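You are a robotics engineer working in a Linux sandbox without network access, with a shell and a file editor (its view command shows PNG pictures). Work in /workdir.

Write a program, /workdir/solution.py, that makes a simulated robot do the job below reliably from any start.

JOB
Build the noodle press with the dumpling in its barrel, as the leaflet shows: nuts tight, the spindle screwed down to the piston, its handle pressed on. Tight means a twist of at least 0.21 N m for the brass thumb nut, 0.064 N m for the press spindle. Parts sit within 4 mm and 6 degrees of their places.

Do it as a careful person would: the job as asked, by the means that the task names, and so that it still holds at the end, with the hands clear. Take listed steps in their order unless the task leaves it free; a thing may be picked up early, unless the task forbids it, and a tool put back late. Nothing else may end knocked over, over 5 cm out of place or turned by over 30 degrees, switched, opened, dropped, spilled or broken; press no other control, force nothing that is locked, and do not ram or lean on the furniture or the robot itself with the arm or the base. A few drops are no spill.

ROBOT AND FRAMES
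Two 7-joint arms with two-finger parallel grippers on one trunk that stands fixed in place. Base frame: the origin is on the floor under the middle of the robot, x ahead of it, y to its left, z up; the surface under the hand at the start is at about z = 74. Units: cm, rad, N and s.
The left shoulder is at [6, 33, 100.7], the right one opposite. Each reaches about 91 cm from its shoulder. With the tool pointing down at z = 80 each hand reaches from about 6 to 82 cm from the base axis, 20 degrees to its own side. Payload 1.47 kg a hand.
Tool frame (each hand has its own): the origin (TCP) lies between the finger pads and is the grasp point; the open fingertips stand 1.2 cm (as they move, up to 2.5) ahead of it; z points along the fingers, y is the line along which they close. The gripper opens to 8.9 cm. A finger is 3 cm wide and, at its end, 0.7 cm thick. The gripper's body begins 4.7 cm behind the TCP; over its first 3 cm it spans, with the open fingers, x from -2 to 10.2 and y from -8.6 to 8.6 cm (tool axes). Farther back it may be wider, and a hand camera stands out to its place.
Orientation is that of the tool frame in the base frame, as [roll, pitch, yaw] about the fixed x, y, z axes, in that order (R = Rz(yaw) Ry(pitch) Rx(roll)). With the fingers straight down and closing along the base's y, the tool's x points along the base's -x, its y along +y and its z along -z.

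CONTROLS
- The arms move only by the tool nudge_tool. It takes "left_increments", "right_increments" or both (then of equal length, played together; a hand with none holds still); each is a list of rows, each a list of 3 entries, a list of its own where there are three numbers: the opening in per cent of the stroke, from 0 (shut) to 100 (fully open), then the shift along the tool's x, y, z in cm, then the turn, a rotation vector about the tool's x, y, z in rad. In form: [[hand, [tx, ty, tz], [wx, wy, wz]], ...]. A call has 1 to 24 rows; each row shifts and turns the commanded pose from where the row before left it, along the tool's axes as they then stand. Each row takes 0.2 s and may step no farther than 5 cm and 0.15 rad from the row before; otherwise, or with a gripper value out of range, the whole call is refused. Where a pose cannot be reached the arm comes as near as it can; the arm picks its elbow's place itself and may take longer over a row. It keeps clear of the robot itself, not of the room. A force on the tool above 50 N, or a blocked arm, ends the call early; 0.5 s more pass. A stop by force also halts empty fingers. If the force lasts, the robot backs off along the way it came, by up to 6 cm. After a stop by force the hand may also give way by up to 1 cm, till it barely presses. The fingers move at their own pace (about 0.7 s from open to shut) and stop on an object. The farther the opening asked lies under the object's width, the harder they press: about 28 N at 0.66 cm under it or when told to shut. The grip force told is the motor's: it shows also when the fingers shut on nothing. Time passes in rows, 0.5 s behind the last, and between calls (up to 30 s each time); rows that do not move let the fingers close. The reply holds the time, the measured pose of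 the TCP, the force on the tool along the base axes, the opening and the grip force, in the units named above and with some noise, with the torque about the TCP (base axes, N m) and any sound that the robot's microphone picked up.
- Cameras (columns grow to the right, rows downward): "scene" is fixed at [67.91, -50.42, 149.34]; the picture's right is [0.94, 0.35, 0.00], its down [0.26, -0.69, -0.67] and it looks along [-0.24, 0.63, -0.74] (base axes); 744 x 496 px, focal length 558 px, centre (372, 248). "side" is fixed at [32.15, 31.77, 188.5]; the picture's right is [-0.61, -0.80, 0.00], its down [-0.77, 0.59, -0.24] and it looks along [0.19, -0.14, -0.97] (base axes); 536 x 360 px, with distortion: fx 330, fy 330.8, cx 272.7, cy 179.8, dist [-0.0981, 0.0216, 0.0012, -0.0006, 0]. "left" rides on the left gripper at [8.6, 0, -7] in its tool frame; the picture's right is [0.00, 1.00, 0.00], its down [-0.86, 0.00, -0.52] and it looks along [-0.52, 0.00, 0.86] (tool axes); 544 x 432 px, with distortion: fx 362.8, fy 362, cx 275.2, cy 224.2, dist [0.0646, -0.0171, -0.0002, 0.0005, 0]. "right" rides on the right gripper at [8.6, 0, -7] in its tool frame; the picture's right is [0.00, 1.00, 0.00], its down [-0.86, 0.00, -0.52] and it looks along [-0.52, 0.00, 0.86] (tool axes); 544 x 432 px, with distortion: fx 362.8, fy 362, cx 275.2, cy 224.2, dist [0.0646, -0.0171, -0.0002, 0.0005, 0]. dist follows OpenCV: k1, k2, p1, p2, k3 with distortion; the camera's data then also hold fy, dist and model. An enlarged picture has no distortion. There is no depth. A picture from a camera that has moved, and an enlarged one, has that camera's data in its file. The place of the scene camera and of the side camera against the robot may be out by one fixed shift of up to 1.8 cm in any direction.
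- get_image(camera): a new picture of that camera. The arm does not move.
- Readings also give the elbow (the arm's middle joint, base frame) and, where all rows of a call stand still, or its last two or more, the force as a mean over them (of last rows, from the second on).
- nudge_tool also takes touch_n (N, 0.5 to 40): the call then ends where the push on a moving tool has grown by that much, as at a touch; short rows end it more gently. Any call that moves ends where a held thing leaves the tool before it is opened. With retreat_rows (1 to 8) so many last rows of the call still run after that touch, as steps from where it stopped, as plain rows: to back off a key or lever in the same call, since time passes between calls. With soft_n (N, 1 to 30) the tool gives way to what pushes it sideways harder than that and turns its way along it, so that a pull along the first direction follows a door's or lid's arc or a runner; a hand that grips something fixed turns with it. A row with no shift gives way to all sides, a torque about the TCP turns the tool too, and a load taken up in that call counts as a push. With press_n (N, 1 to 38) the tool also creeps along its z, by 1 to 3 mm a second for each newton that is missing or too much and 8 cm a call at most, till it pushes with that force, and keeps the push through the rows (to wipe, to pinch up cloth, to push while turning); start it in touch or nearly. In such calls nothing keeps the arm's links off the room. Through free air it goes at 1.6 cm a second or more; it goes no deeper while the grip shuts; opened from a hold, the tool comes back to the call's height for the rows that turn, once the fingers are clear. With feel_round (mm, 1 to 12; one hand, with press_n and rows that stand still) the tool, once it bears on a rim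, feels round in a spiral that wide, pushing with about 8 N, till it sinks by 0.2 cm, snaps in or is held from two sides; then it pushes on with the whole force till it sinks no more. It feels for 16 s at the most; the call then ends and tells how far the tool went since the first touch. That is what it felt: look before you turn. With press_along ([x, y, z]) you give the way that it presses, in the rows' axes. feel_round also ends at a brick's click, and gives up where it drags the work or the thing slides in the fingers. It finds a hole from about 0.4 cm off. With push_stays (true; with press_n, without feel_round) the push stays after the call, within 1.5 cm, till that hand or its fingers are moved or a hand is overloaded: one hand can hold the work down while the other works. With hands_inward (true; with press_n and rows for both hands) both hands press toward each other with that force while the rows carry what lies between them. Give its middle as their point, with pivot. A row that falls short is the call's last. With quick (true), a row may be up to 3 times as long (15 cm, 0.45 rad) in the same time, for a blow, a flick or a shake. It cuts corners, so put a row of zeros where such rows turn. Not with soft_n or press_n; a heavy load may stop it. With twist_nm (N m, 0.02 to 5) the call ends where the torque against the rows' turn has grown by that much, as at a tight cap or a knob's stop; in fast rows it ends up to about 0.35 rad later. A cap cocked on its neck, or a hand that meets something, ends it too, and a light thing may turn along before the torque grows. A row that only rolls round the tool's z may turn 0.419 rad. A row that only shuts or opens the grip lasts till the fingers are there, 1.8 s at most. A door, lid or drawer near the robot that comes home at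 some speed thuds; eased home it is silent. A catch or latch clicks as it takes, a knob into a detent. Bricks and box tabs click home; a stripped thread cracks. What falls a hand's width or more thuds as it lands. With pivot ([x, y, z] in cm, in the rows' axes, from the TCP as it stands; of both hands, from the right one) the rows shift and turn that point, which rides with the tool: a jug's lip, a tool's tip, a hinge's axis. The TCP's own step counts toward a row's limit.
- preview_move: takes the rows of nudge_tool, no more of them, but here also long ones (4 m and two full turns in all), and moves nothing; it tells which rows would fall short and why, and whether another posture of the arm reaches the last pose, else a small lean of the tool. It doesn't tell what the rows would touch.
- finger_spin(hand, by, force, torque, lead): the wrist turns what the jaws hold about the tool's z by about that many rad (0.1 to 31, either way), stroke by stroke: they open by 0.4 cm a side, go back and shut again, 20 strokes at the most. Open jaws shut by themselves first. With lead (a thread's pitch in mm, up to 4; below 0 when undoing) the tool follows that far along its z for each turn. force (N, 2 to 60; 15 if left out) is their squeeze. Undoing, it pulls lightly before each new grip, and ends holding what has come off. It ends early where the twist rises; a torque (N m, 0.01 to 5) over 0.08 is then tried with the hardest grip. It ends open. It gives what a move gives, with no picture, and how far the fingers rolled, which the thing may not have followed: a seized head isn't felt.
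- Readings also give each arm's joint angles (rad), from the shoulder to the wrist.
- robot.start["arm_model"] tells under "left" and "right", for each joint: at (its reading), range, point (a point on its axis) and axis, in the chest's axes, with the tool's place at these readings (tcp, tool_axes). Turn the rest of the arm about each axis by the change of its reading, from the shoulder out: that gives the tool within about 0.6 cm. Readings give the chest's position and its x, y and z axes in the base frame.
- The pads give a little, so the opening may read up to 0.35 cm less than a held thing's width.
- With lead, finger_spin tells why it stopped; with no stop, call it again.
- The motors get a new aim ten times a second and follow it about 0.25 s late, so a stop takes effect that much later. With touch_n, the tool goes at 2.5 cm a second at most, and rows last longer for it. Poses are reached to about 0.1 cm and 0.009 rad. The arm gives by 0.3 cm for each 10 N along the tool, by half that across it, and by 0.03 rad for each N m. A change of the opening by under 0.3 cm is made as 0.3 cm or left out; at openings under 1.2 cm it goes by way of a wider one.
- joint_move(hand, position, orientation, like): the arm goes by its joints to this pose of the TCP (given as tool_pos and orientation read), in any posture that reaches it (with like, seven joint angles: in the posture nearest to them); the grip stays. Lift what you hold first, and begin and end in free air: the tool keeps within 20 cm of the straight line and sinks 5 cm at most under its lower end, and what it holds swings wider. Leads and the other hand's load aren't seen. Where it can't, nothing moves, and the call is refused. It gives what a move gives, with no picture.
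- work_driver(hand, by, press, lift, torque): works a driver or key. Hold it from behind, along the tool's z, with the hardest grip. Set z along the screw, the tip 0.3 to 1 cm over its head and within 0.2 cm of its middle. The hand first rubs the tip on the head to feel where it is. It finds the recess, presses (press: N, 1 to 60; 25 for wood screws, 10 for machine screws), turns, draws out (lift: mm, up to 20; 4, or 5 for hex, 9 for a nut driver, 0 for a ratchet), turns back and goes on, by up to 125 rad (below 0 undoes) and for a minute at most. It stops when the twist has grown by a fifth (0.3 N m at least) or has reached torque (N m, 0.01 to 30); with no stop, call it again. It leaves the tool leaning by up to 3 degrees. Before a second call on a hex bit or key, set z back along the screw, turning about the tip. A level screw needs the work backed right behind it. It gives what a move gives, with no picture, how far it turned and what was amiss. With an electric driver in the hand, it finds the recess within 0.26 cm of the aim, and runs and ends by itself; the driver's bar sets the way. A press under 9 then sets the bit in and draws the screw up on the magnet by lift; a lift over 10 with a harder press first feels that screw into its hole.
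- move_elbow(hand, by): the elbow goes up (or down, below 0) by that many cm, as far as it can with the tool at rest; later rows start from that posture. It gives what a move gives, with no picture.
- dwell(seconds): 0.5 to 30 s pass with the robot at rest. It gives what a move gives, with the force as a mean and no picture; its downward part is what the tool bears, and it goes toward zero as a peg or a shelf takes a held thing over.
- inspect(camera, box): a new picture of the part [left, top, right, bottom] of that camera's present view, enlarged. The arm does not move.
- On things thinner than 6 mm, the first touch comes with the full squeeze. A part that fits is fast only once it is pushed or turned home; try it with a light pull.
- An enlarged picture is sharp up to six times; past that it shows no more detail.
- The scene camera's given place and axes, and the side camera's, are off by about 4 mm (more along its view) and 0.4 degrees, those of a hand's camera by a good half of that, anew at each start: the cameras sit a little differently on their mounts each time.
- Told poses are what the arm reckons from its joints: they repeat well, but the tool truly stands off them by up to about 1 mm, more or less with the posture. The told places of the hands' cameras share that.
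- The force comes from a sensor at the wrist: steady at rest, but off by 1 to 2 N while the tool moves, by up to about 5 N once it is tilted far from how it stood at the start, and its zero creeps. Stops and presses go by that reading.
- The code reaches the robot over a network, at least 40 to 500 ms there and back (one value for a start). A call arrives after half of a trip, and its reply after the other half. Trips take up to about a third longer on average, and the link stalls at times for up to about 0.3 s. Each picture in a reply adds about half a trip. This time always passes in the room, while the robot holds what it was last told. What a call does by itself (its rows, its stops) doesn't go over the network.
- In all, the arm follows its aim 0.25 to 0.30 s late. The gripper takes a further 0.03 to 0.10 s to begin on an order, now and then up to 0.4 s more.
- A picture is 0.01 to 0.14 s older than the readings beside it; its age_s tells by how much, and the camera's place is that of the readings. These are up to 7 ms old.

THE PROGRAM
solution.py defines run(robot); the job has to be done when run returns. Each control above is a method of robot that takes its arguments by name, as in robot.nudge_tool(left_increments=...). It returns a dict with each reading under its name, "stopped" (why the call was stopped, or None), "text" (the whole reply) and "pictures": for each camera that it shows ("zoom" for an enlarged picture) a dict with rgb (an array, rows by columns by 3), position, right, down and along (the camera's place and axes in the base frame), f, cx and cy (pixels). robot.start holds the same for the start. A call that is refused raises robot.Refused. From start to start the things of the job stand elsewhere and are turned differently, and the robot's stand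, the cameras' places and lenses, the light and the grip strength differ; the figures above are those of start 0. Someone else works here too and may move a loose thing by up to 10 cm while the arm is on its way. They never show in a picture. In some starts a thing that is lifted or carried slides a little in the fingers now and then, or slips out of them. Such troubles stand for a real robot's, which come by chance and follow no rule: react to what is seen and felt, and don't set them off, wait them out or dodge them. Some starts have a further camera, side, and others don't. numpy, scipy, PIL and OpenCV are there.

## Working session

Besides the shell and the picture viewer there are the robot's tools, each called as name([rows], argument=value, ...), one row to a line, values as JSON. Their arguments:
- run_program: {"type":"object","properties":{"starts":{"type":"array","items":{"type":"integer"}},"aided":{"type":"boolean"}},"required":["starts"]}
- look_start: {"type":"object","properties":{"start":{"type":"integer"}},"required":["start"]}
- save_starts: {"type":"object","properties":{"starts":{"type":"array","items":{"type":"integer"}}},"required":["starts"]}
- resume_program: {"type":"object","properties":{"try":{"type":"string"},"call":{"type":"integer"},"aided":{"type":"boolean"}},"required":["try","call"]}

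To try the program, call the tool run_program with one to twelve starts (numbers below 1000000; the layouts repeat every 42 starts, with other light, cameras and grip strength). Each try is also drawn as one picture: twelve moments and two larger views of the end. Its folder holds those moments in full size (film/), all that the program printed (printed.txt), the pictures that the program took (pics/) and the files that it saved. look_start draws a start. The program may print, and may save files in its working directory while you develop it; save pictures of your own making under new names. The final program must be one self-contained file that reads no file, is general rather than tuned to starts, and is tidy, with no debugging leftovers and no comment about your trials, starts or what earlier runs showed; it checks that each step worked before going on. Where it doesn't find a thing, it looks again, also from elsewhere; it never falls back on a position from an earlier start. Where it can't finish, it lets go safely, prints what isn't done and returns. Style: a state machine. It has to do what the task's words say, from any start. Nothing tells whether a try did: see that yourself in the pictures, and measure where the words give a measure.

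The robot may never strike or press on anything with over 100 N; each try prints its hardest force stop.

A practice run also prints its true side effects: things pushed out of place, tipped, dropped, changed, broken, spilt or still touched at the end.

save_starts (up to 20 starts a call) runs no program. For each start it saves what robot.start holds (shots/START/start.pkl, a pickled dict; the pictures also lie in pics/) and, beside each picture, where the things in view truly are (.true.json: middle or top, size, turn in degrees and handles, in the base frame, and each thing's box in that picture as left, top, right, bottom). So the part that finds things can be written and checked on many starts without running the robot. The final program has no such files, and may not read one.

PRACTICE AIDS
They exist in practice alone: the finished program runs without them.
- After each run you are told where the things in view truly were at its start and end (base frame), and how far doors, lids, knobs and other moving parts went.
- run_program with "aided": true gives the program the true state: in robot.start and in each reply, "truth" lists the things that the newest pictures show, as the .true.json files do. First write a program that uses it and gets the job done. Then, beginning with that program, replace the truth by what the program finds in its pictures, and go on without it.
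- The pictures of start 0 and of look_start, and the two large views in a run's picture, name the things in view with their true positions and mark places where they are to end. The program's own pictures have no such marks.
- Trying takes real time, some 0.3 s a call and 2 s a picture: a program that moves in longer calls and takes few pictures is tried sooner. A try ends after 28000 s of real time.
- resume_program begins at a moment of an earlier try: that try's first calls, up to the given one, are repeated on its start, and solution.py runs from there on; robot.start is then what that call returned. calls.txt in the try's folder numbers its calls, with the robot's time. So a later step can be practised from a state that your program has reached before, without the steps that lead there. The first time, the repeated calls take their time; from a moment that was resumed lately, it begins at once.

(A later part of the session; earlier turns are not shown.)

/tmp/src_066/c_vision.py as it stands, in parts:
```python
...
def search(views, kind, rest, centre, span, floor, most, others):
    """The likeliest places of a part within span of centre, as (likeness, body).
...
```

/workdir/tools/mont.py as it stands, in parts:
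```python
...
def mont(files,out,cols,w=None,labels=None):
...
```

View /workdir/runs/066_start171/film.png

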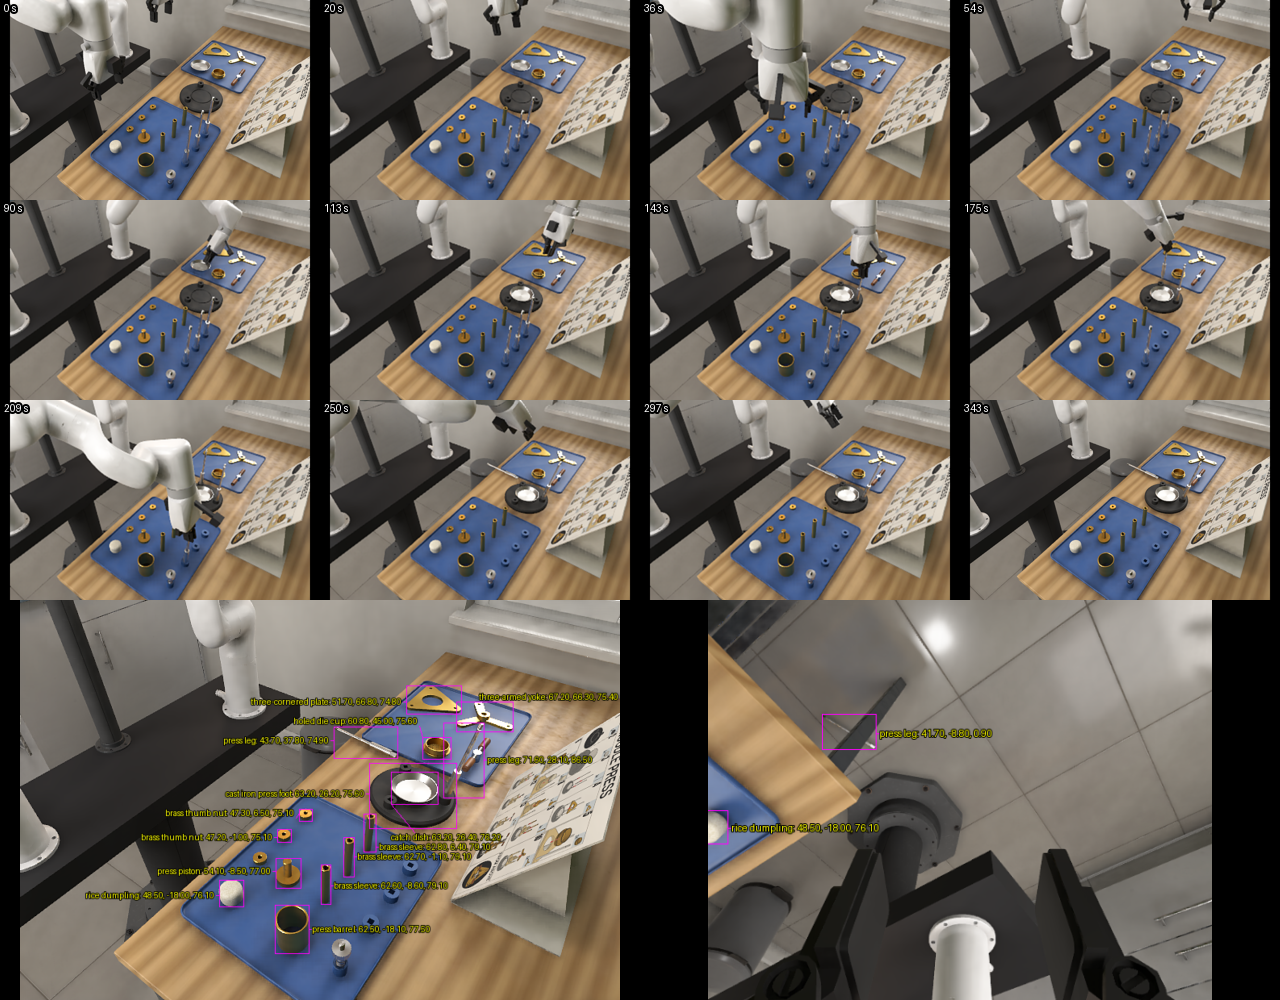

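```bash
cd /workdir; cat tools/mont.py; cat tools/legs.py; ls dev; sed -n 1,80p src/b_parts.py
```

```text
import sys
from PIL import Image, ImageDraw
def mont(files,out,cols,w=None,labels=None):
    ims=[Image.open(f).convert('RGB') if isinstance(f,str) else f for f in files]
    if w is None: w=ims[0].width
    ims=[i.resize((w,int(i.height*w/i.width)),Image.LANCZOS) for i in ims]
    h=max(i.height for i in ims)
    rows=(len(ims)+cols-1)//cols
    M=Image.new('RGB',(cols*w,rows*h))
    for k,i in enumerate(ims):
        if labels: ImageDraw.Draw(i).text((3,3),str(labels[k]),fill=(255,0,255))
        M.paste(i,((k%cols)*w,(k//cols)*h))
    M.save(out)
if __name__=='__main__':
    mont(sys.argv[4:],sys.argv[1],int(sys.argv[2]),int(sys.argv[3]),[ '/'.join(s.split('/')[-3:]) for s in sys.argv[4:]])
import glob,re,os,sys,numpy as np
def vec(s): return np.array([float(x) for x in s.split()])
rows=[]
for r in sys.argv[1:]:
  for d in sorted(glob.glob(f'/workdir/runs/{r}_*')):
    if not os.path.exists(d+'/log.txt'): continue
    L=open(d+'/log.txt').read().split('\n'); k=0; plan=''
    for i,l in enumerate(L):
        if l.startswith('REACH leg'): plan=' '.join(l.split()[6:])
        if l.startswith('RELEASE leg'):
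            k+=1
            last=[x for x in L[i-4:i] if ' nudge ' in x]
            if not last: continue
            m=re.search(r'f\[(.*?)\] t\[(.*?)\]',last[-1]); f,t=vec(m.group(1)),vec(m.group(2))
            m0=re.search(r'f\[(.*?)\] t\[(.*?)\]',L[i+1]); 
            f0,t0=(vec(m0.group(1)),vec(m0.group(2))) if m0 else (0*f,0*t)
            ft=next((x for x in L[i:i+8] if 'track foot' in x),None)
            if not ft: continue
            m=re.search(r'd\[(.*?)\] r\[(.*?)\].*like (.*)',ft); dd,rr=vec(m.group(1)),vec(m.group(2))
            bad=any(x.startswith('TROUBLE') for x in L[i:i+14])
            rows.append((os.path.basename(d),k,plan,f-f0,t-t0,np.hypot(*dd[:2]),rr[2],float(m.group(3)),bad))
np.set_printoptions(precision=2,suppress=True)
print(len(rows),'releases')
for r in rows:
    if r[5]>0.25 or abs(r[6])>0.6 or r[8]: print(r[0],r[1],r[2].ljust(32),r[3],r[4],f'{r[5]:.2f} {r[6]:.1f} {r[7]}',r[8])
for k in (1,2,3): print(k,sum(r[1]==k for r in rows),sum(r[1]==k and (r[5]>0.3 or r[8]) for r in rows))
base0.py
base1.py
steady.py
t1.py
t10.py
t11.py
t12.py
t13.py
t14.py
t15.py
t16.py
t2.py
t3.py
t4.py
t5.py
t6.py
t7.py
t8.py
t9.py
x1.py
x10.py
x11.py
x12.py
x2.py
x3.py
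x4.py
x6.py
x7.py
x8.py
x9.py
x_drop.py
z_debug.py


# ------------------------------------------------------------------------------- parts

TABLE = 74.0        # height of the table's top
TRAY = 74.4         # height of the trays' floors
RIM = 75.4          # height of the trays' rims
LEG_CIRCLE = 7.2    # from the press's axis to its legs
DISH_WALL = 0.64    # how far from its axis the fingers lie on the dish's wall
CORNERS = [polar(LEG_CIRCLE, k * THIRD) for k in range(3)]


def tube(radius, z0, z1, **rest):
    return Prism([(z0, radius), (z1, radius)], **rest)


def square(side):
    return [polar(side / math.sqrt(2), (k + 0.5) * math.pi / 2) for k in range(4)]


SHAPES = {
    "foot": Shape(
        Prism([(0, 9.8), (1.0, 9.8), (1.4, 9.3)]), tube(4.8, 1.4, 1.7), tube(4.42, 1.6, 1.7, hole=True),
        *[tube(1.4, 1.4, 3.2, corners=[c]) for c in CORNERS],
        *[tube(0, 0.5, 3.2, corners=square(1.02), pose=upright(c, heading(c)), hole=True) for c in CORNERS],
        period=THIRD),
    "dish": Shape(Prism([(0, 4.2), (1.7, 5.2)]), Prism([(0.25, 4.0), (1.7, 5.05)], hole=True)),
    "leg": Shape(
        tube(0, 0, 1.7, corners=square(1.0)), tube(0.83, 1.7, 7.68), Prism([(7.68, 0.39), (19.9, 0.39)])),
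    "plate": Shape(
        tube(1.6, 0, 0.8, corners=CORNERS), tube(3.07, 0, 0.8, hole=True),
        *[tube(0.44, 0, 0.8, corners=[c], hole=True) for c in CORNERS], period=THIRD),
    "cup": Shape(tube(3.01, 0, 2.38), tube(3.49, 0.8, 1.0), tube(2.74, 0.42, 2.38, hole=True)),
    "barrel": Shape(tube(2.68, 0, 6.18), tube(2.39, 0, 6.18, hole=True)),
    "dumpling": Shape(
        Prism([(0, 1.3), (0.1, 1.7), (0.4, 2.0), (0.8, 2.1), (2.6, 2.1), (3.0, 2.0), (3.3, 1.7), (3.4, 1.3)]),
        smooth=True),
    "piston": Shape(tube(2.3, 0, 1.2), tube(0.79, 1.2, 5.15)),
    "sleeve": Shape(tube(0.79, 0, 9.48), tube(0.44, 0, 9.48, hole=True)),
    "yoke": Shape(
        *[tube(1.25, 0, 0.8, corners=[(0, 0, 0), c]) for c in CORNERS], tube(1.68, 0, 1.95),
        tube(0.7, 0, 1.95, hole=True), *[tube(0.44, 0, 0.8, corners=[c], hole=True) for c in CORNERS],
        period=THIRD),
    "nut": Shape(tube(0.75, 0, 0.42), tube(1.35, 0.42, 1.38), tube(0.44, 0, 1.38, hole=True)),
    "spindle": Shape(tube(0.65, 0, 6.05), tube(1.46, 6.05, 7.25), tube(0.49, 7.25, 8.5)),
    "handle": Shape(
        tube(1.08, 0, 2.47),
        *[tube(radius, start, end, pose=Pose(1.75 * UP, rot([side * math.pi / 2, 0, 0])))
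          for side in (-1, 1) for radius, start, end in ((0.37, 0.5, 3.1), (0.78, 3.0, 7.5))],
        period=math.pi),
    "holder": Shape(tube(1.3, 0, 2.0)),
    "pin": Shape(tube(0.4, 0, 2.0)),
}
STANDS = {"leg": "holder", "spindle": "holder", "sleeve": "pin"}    # what keeps the slim parts upright on the tray


@dataclass(eq=False)
class Body:
    """A part and where it is believed to be."""
    kind: str
    pose: Pose

    @property
    def shape(self):
        return SHAPES[self.kind]

    @property
    def middle(self):
        return self.pose(self.shape.middle)

    @property
    def top(self):
        return self.pose(self.shape.height * UP)

    @property
    def skin(self):
        return self.pose(self.shape.skin)

    @property
    def is_toppled(self):
```

```bash
cd /workdir; cat > tools/around.py <<'EOF'
import sys,glob,re
from mont import mont
# usage: around.py RUNDIR FROMCALL TOCALL
d='/workdir/runs/'+sys.argv[1]; a,b=int(sys.argv[2]),int(sys.argv[3])
calls=[l.split() for l in open(d+'/calls.txt') if l[0].isdigit()]
gi=[(int(c[0]),c[1]) for c in calls if c[3]=='get_image']
pics=sorted(glob.glob(d+'/pics/*.png'))
pics=[p for p in pics if not re.search(r'/000_',p)]
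print(len(gi),len(pics),pics[:3])
sel=[(g,p) for g,p in zip(gi,pics) if a<=g[0]<=b]
mont([p for g,p in sel],'/tmp/o.png',int(sys.argv[4]) if len(sys.argv)>4 else 4,480,[f'{g[0]} t{g[1]} {p[-14:]}' for g,p in sel])
EOF
PYTHONPATH=tools python3 tools/around.py 066_start171 84 114; for s in 169 172; do echo; sed -n 47,150p runs/066_start$s/calls.txt | sed 's/ s nudge_tool/n/; s/ s get_image/I/' | tr '\n' ';'; done; echo; sed -n 47,130p runs/064_start159/calls.txt | sed 's/ s nudge_tool/n/; s/ s get_image/I/' | tr '\n' ';'
```

```text
71 71 ['/workdir/runs/066_start171/pics/008_right.png', '/workdir/runs/066_start171/pics/012_left.png', '/workdir/runs/066_start171/pics/014_left.png']

47 108.5n;48 111.9n;49 115.9n;50 116.0I;51 117.5n;52 117.6I;53 122.2n;54 123.6n;55 125.2n;56 128.9n;57 128.9I;58 134.8n;59 134.9I;60 136.6n;61 140.5n;62 143.8n;63 145.6n;64 148.7n;65 148.7I;66 150.6n;67 150.7I;68 152.6n;69 156.2n;70 156.3I;71 157.8n;72 157.9I;73 162.4n;74 163.7n;75 165.3n;76 169.6n;77 169.6I;78 175.5n;79 176.3n;80 176.4I;81 178.1n;82 181.9n;83 185.1n;84 186.9n;85 189.3n;86 189.3I;87 191.0n;88 191.1I;89 193.5n;90 198.5n;91 199.3n;92 200.1n;93 201.5 s joint_move;94 204.7n;95 204.8I;96 206.3n;97 206.4I;98 210.9n;99 212.1n;100 213.7n;101 217.2n;102 217.2I;103 222.7n;104 222.8I;105 224.5n;106 228.3n;107 231.0n;108 232.8n;109 235.8n;110 235.9I;111 238.0n;112 238.1I;113 240.7n;114 240.8I;115 243.3n;116 243.4I;117 246.1n;118 246.1I;119 250.6I;120 252.3n;121 252.4I;122 257.0n;123 257.1I;124 259.6n;125 259.6I;126 261.4n;127 266.2n;128 267.0n;129 270.3n;130 270.3I;131 275.0n;132 275.1I;133 278.5n;134 278.6I;135 282.8n;136 287.1n;137 287.1I;138 291.8n;139 291.9I;140 295.3n;141 295.4I;142 299.2n;143 301.8n;144 306.1n;145 306.9n;146 306.9I;147 311.6n;148 311.7I;149 315.2n;150 315.3I;
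47 114.7I;48 117.7n;49 120.6n;50 120.7I;51 122.2n;52 122.3I;53 127.0n;54 128.3n;55 130.0n;56 133.8n;57 134.0I;58 140.2n;59 141.5n;60 143.0n;61 147.2n;62 148.3n;63 149.9n;64 150.0I;65 155.9n;66 156.8n;67 157.0I;68 159.1n;69 162.2n;70 167.3n;71 169.6n;72 172.3n;73 177.4n;74 181.0n;75 183.5n;76 188.6n;77 191.0n;78 193.6n;79 198.7n;80 201.5n;81 204.2n;82 209.2n;83 211.5n;84 214.0n;85 219.1n;86 222.7n;87 225.7n;88 230.8n;89 233.0n;90 235.8n;91 240.8n;92 243.7n;93 246.2n;94 251.3n;95 253.5n;96 256.1n;97 261.2n;98 264.8n;99 267.4n;100 272.5n;101 274.7n;102 277.2n;103 282.3n;104 285.1n;105 287.6n;106 292.7n;107 294.9n;108 297.4n;109 302.5n;110 306.2n;111 309.0n;112 314.1n;113 316.3n;114 318.9n;115 324.0n;116 325.7n;117 327.6n;118 331.9n;119 333.0n;120 334.6n;121 334.7I;122 340.6n;123 341.7n;124 341.9I;125 343.6n;126 347.6n;127 350.3n;128 352.2n;129 355.0n;130 355.1I;131 357.0n;132 357.1I;133 359.2n;134 363.2n;135 363.3I;136 364.8n;137 365.0I;138 369.6n;139 371.1n;140 372.8n;141 376.2n;142 376.5I;143 382.4n;144 383.5n;145 383.7I;146 385.4n;147 389.1n;148 392.0n;149 393.9n;150 397.0n;
47 165.3n;48 171.0n;49 172.8n;50 173.2I;51 175.1n;52 175.4I;53 178.3n;54 179.8n;55 181.7n;56 184.5n;57 184.9I;58 190.7n;59 191.1I;60 193.2n;61 196.5n;62 198.2n;63 200.7n;64 201.1I;65 204.3n;66 204.6I;67 207.2n;68 211.7n;69 216.0n;70 216.3I;71 218.2n;72 218.5I;73 223.5n;74 225.0n;75 226.9n;76 229.7n;77 230.1I;78 236.5n;79 237.6n;80 237.9I;81 240.1n;82 244.0n;83 247.1n;84 249.3n;85 252.7n;86 253.0I;87 255.6n;88 255.9I;89 258.6n;90 261.5n;91 261.8I;92 263.6n;93 264.0I;94 269.0n;95 270.5n;96 272.5n;97 275.9n;98 276.2I;99 280.5n;100 280.9I;101 283.1n;102 287.2n;103 290.1n;104 292.2n;105 295.6n;106 296.0I;107 298.6n;108 299.0I;109 302.0n;110 306.8n;111 307.9n;112 308.3I;113 310.1n;114 310.5I;115 315.5n;116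 317.1n;117 319.0n;118 322.6n;119 323.0I;120 327.3n;121 327.6I;122 329.7n;123 333.7n;124 336.7n;125 338.8n;126 342.4n;127 342.7I;128 345.5n;129 345.9I;130 348.8n;
```

View /tmp/o.png

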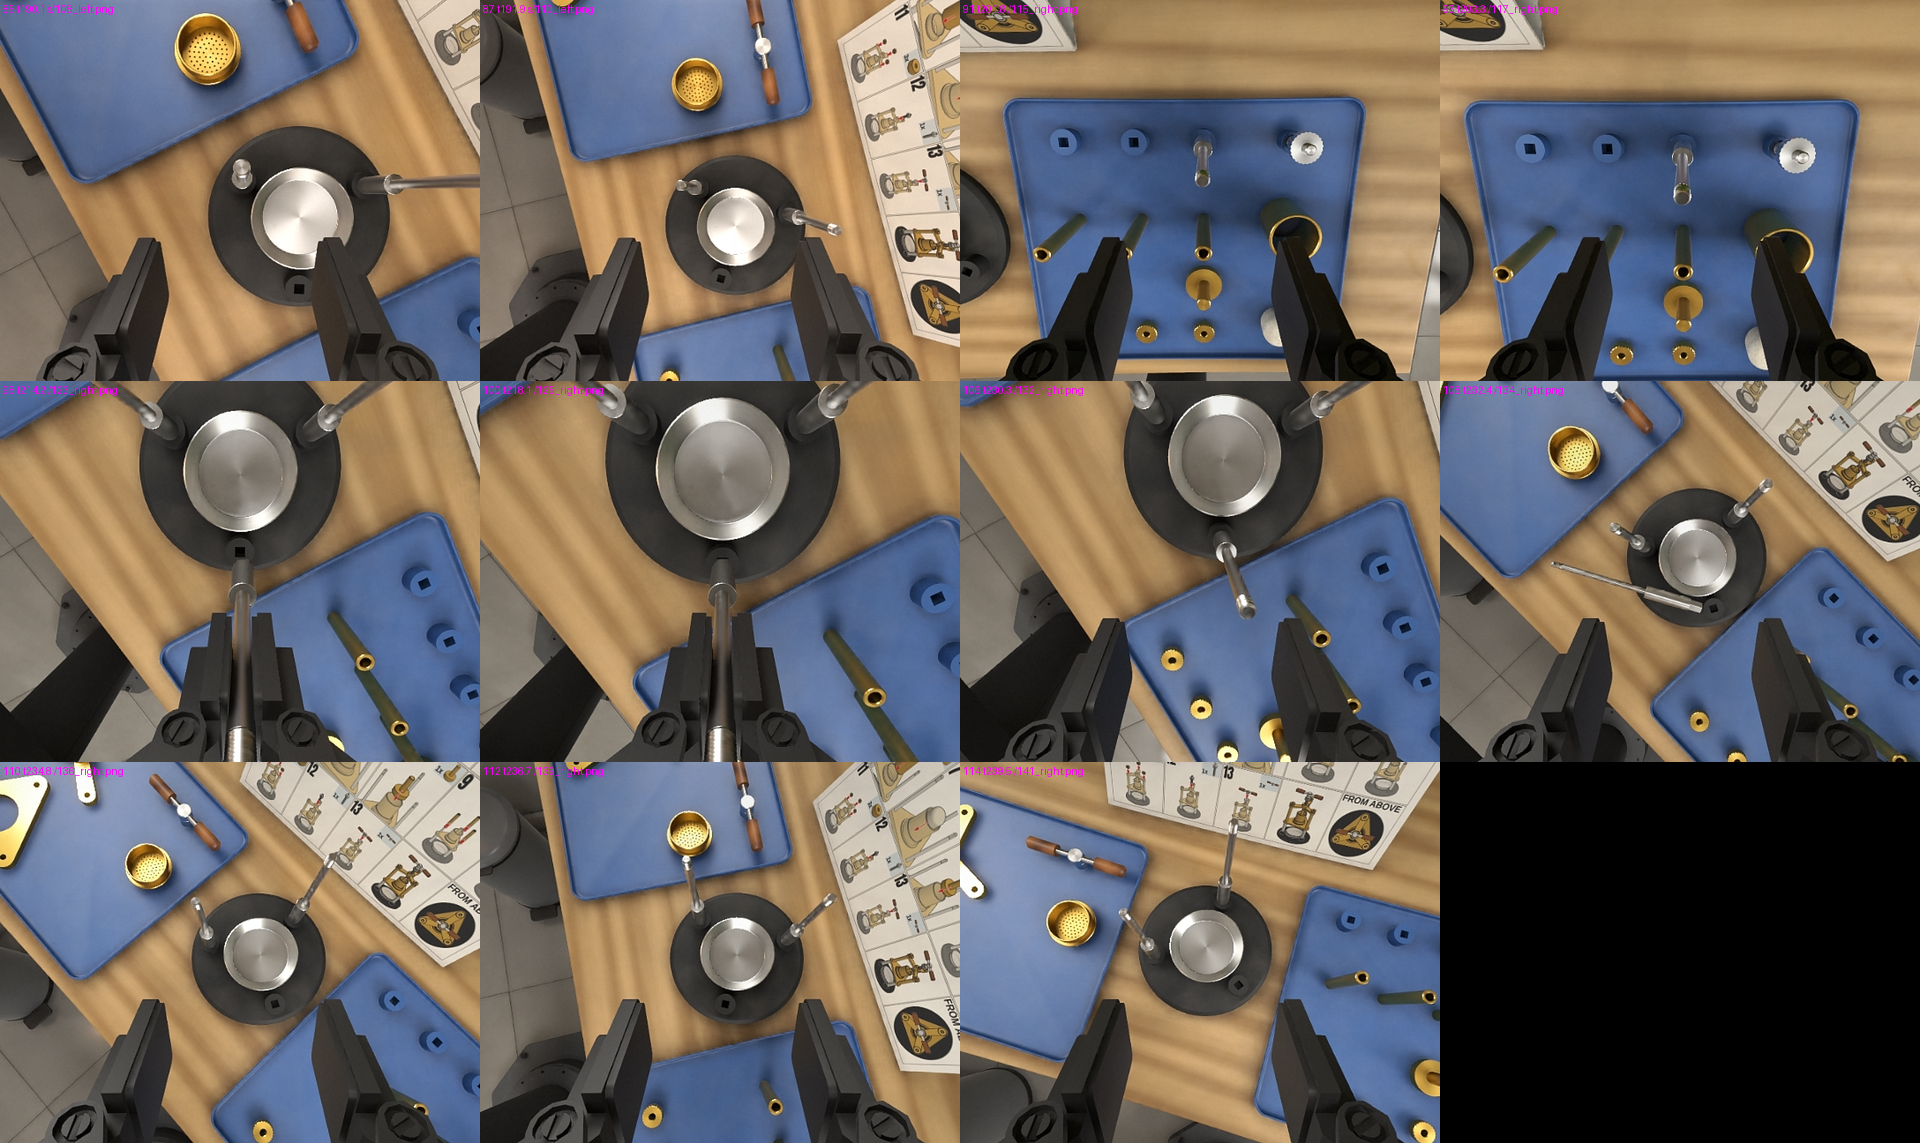

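```bash
cd /workdir; PYTHONPATH=tools python3 tools/around.py 066_start169 84 125; cp /tmp/o.png /tmp/o1.png; PYTHONPATH=tools python3 tools/around.py 066_start172 56 175;  cp /tmp/o.png /tmp/o2.png; for f in dev/x*.py dev/steady.py; do echo "== $f $(wc -l < $f) $(date -r $f +%H:%M)"; done; ls -d runs/* | sed 's/_start.*//' | sort | uniq -c | tail -30 | tr '\n' ' '
```

```text
124 124 ['/workdir/runs/066_start169/pics/008_right.png', '/workdir/runs/066_start169/pics/012_left.png', '/workdir/runs/066_start169/pics/014_left.png']
117 117 ['/workdir/runs/066_start172/pics/008_right.png', '/workdir/runs/066_start172/pics/012_left.png', '/workdir/runs/066_start172/pics/014_left.png']
== dev/x1.py 43 13:05
== dev/x10.py 54 04:58
== dev/x11.py 27 05:27
== dev/x12.py 10 06:33
== dev/x2.py 50 13:43
== dev/x3.py 8 14:19
== dev/x4.py 5 15:27
== dev/x6.py 79 17:11
== dev/x7.py 20 17:39
== dev/x8.py 52 17:45
== dev/x9.py 10 03:37
== dev/x_drop.py 42 21:24
== dev/steady.py 21 16:45
      1 runs/037       1 runs/038       1 runs/039       1 runs/040      12 runs/041       6 runs/042       5 runs/043       2 runs/044      10 runs/045       1 runs/046      12 runs/047       1 runs/048       1 runs/049       1 runs/050      10 runs/051      12 runs/052      12 runs/053       1 runs/054      12 runs/055       1 runs/056      12 runs/057      12 runs/058       4 runs/059       4 runs/060       4 runs/061       1 runs/062      12 runs/063      12 runs/064       1 runs/065      12 runs/066 
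```

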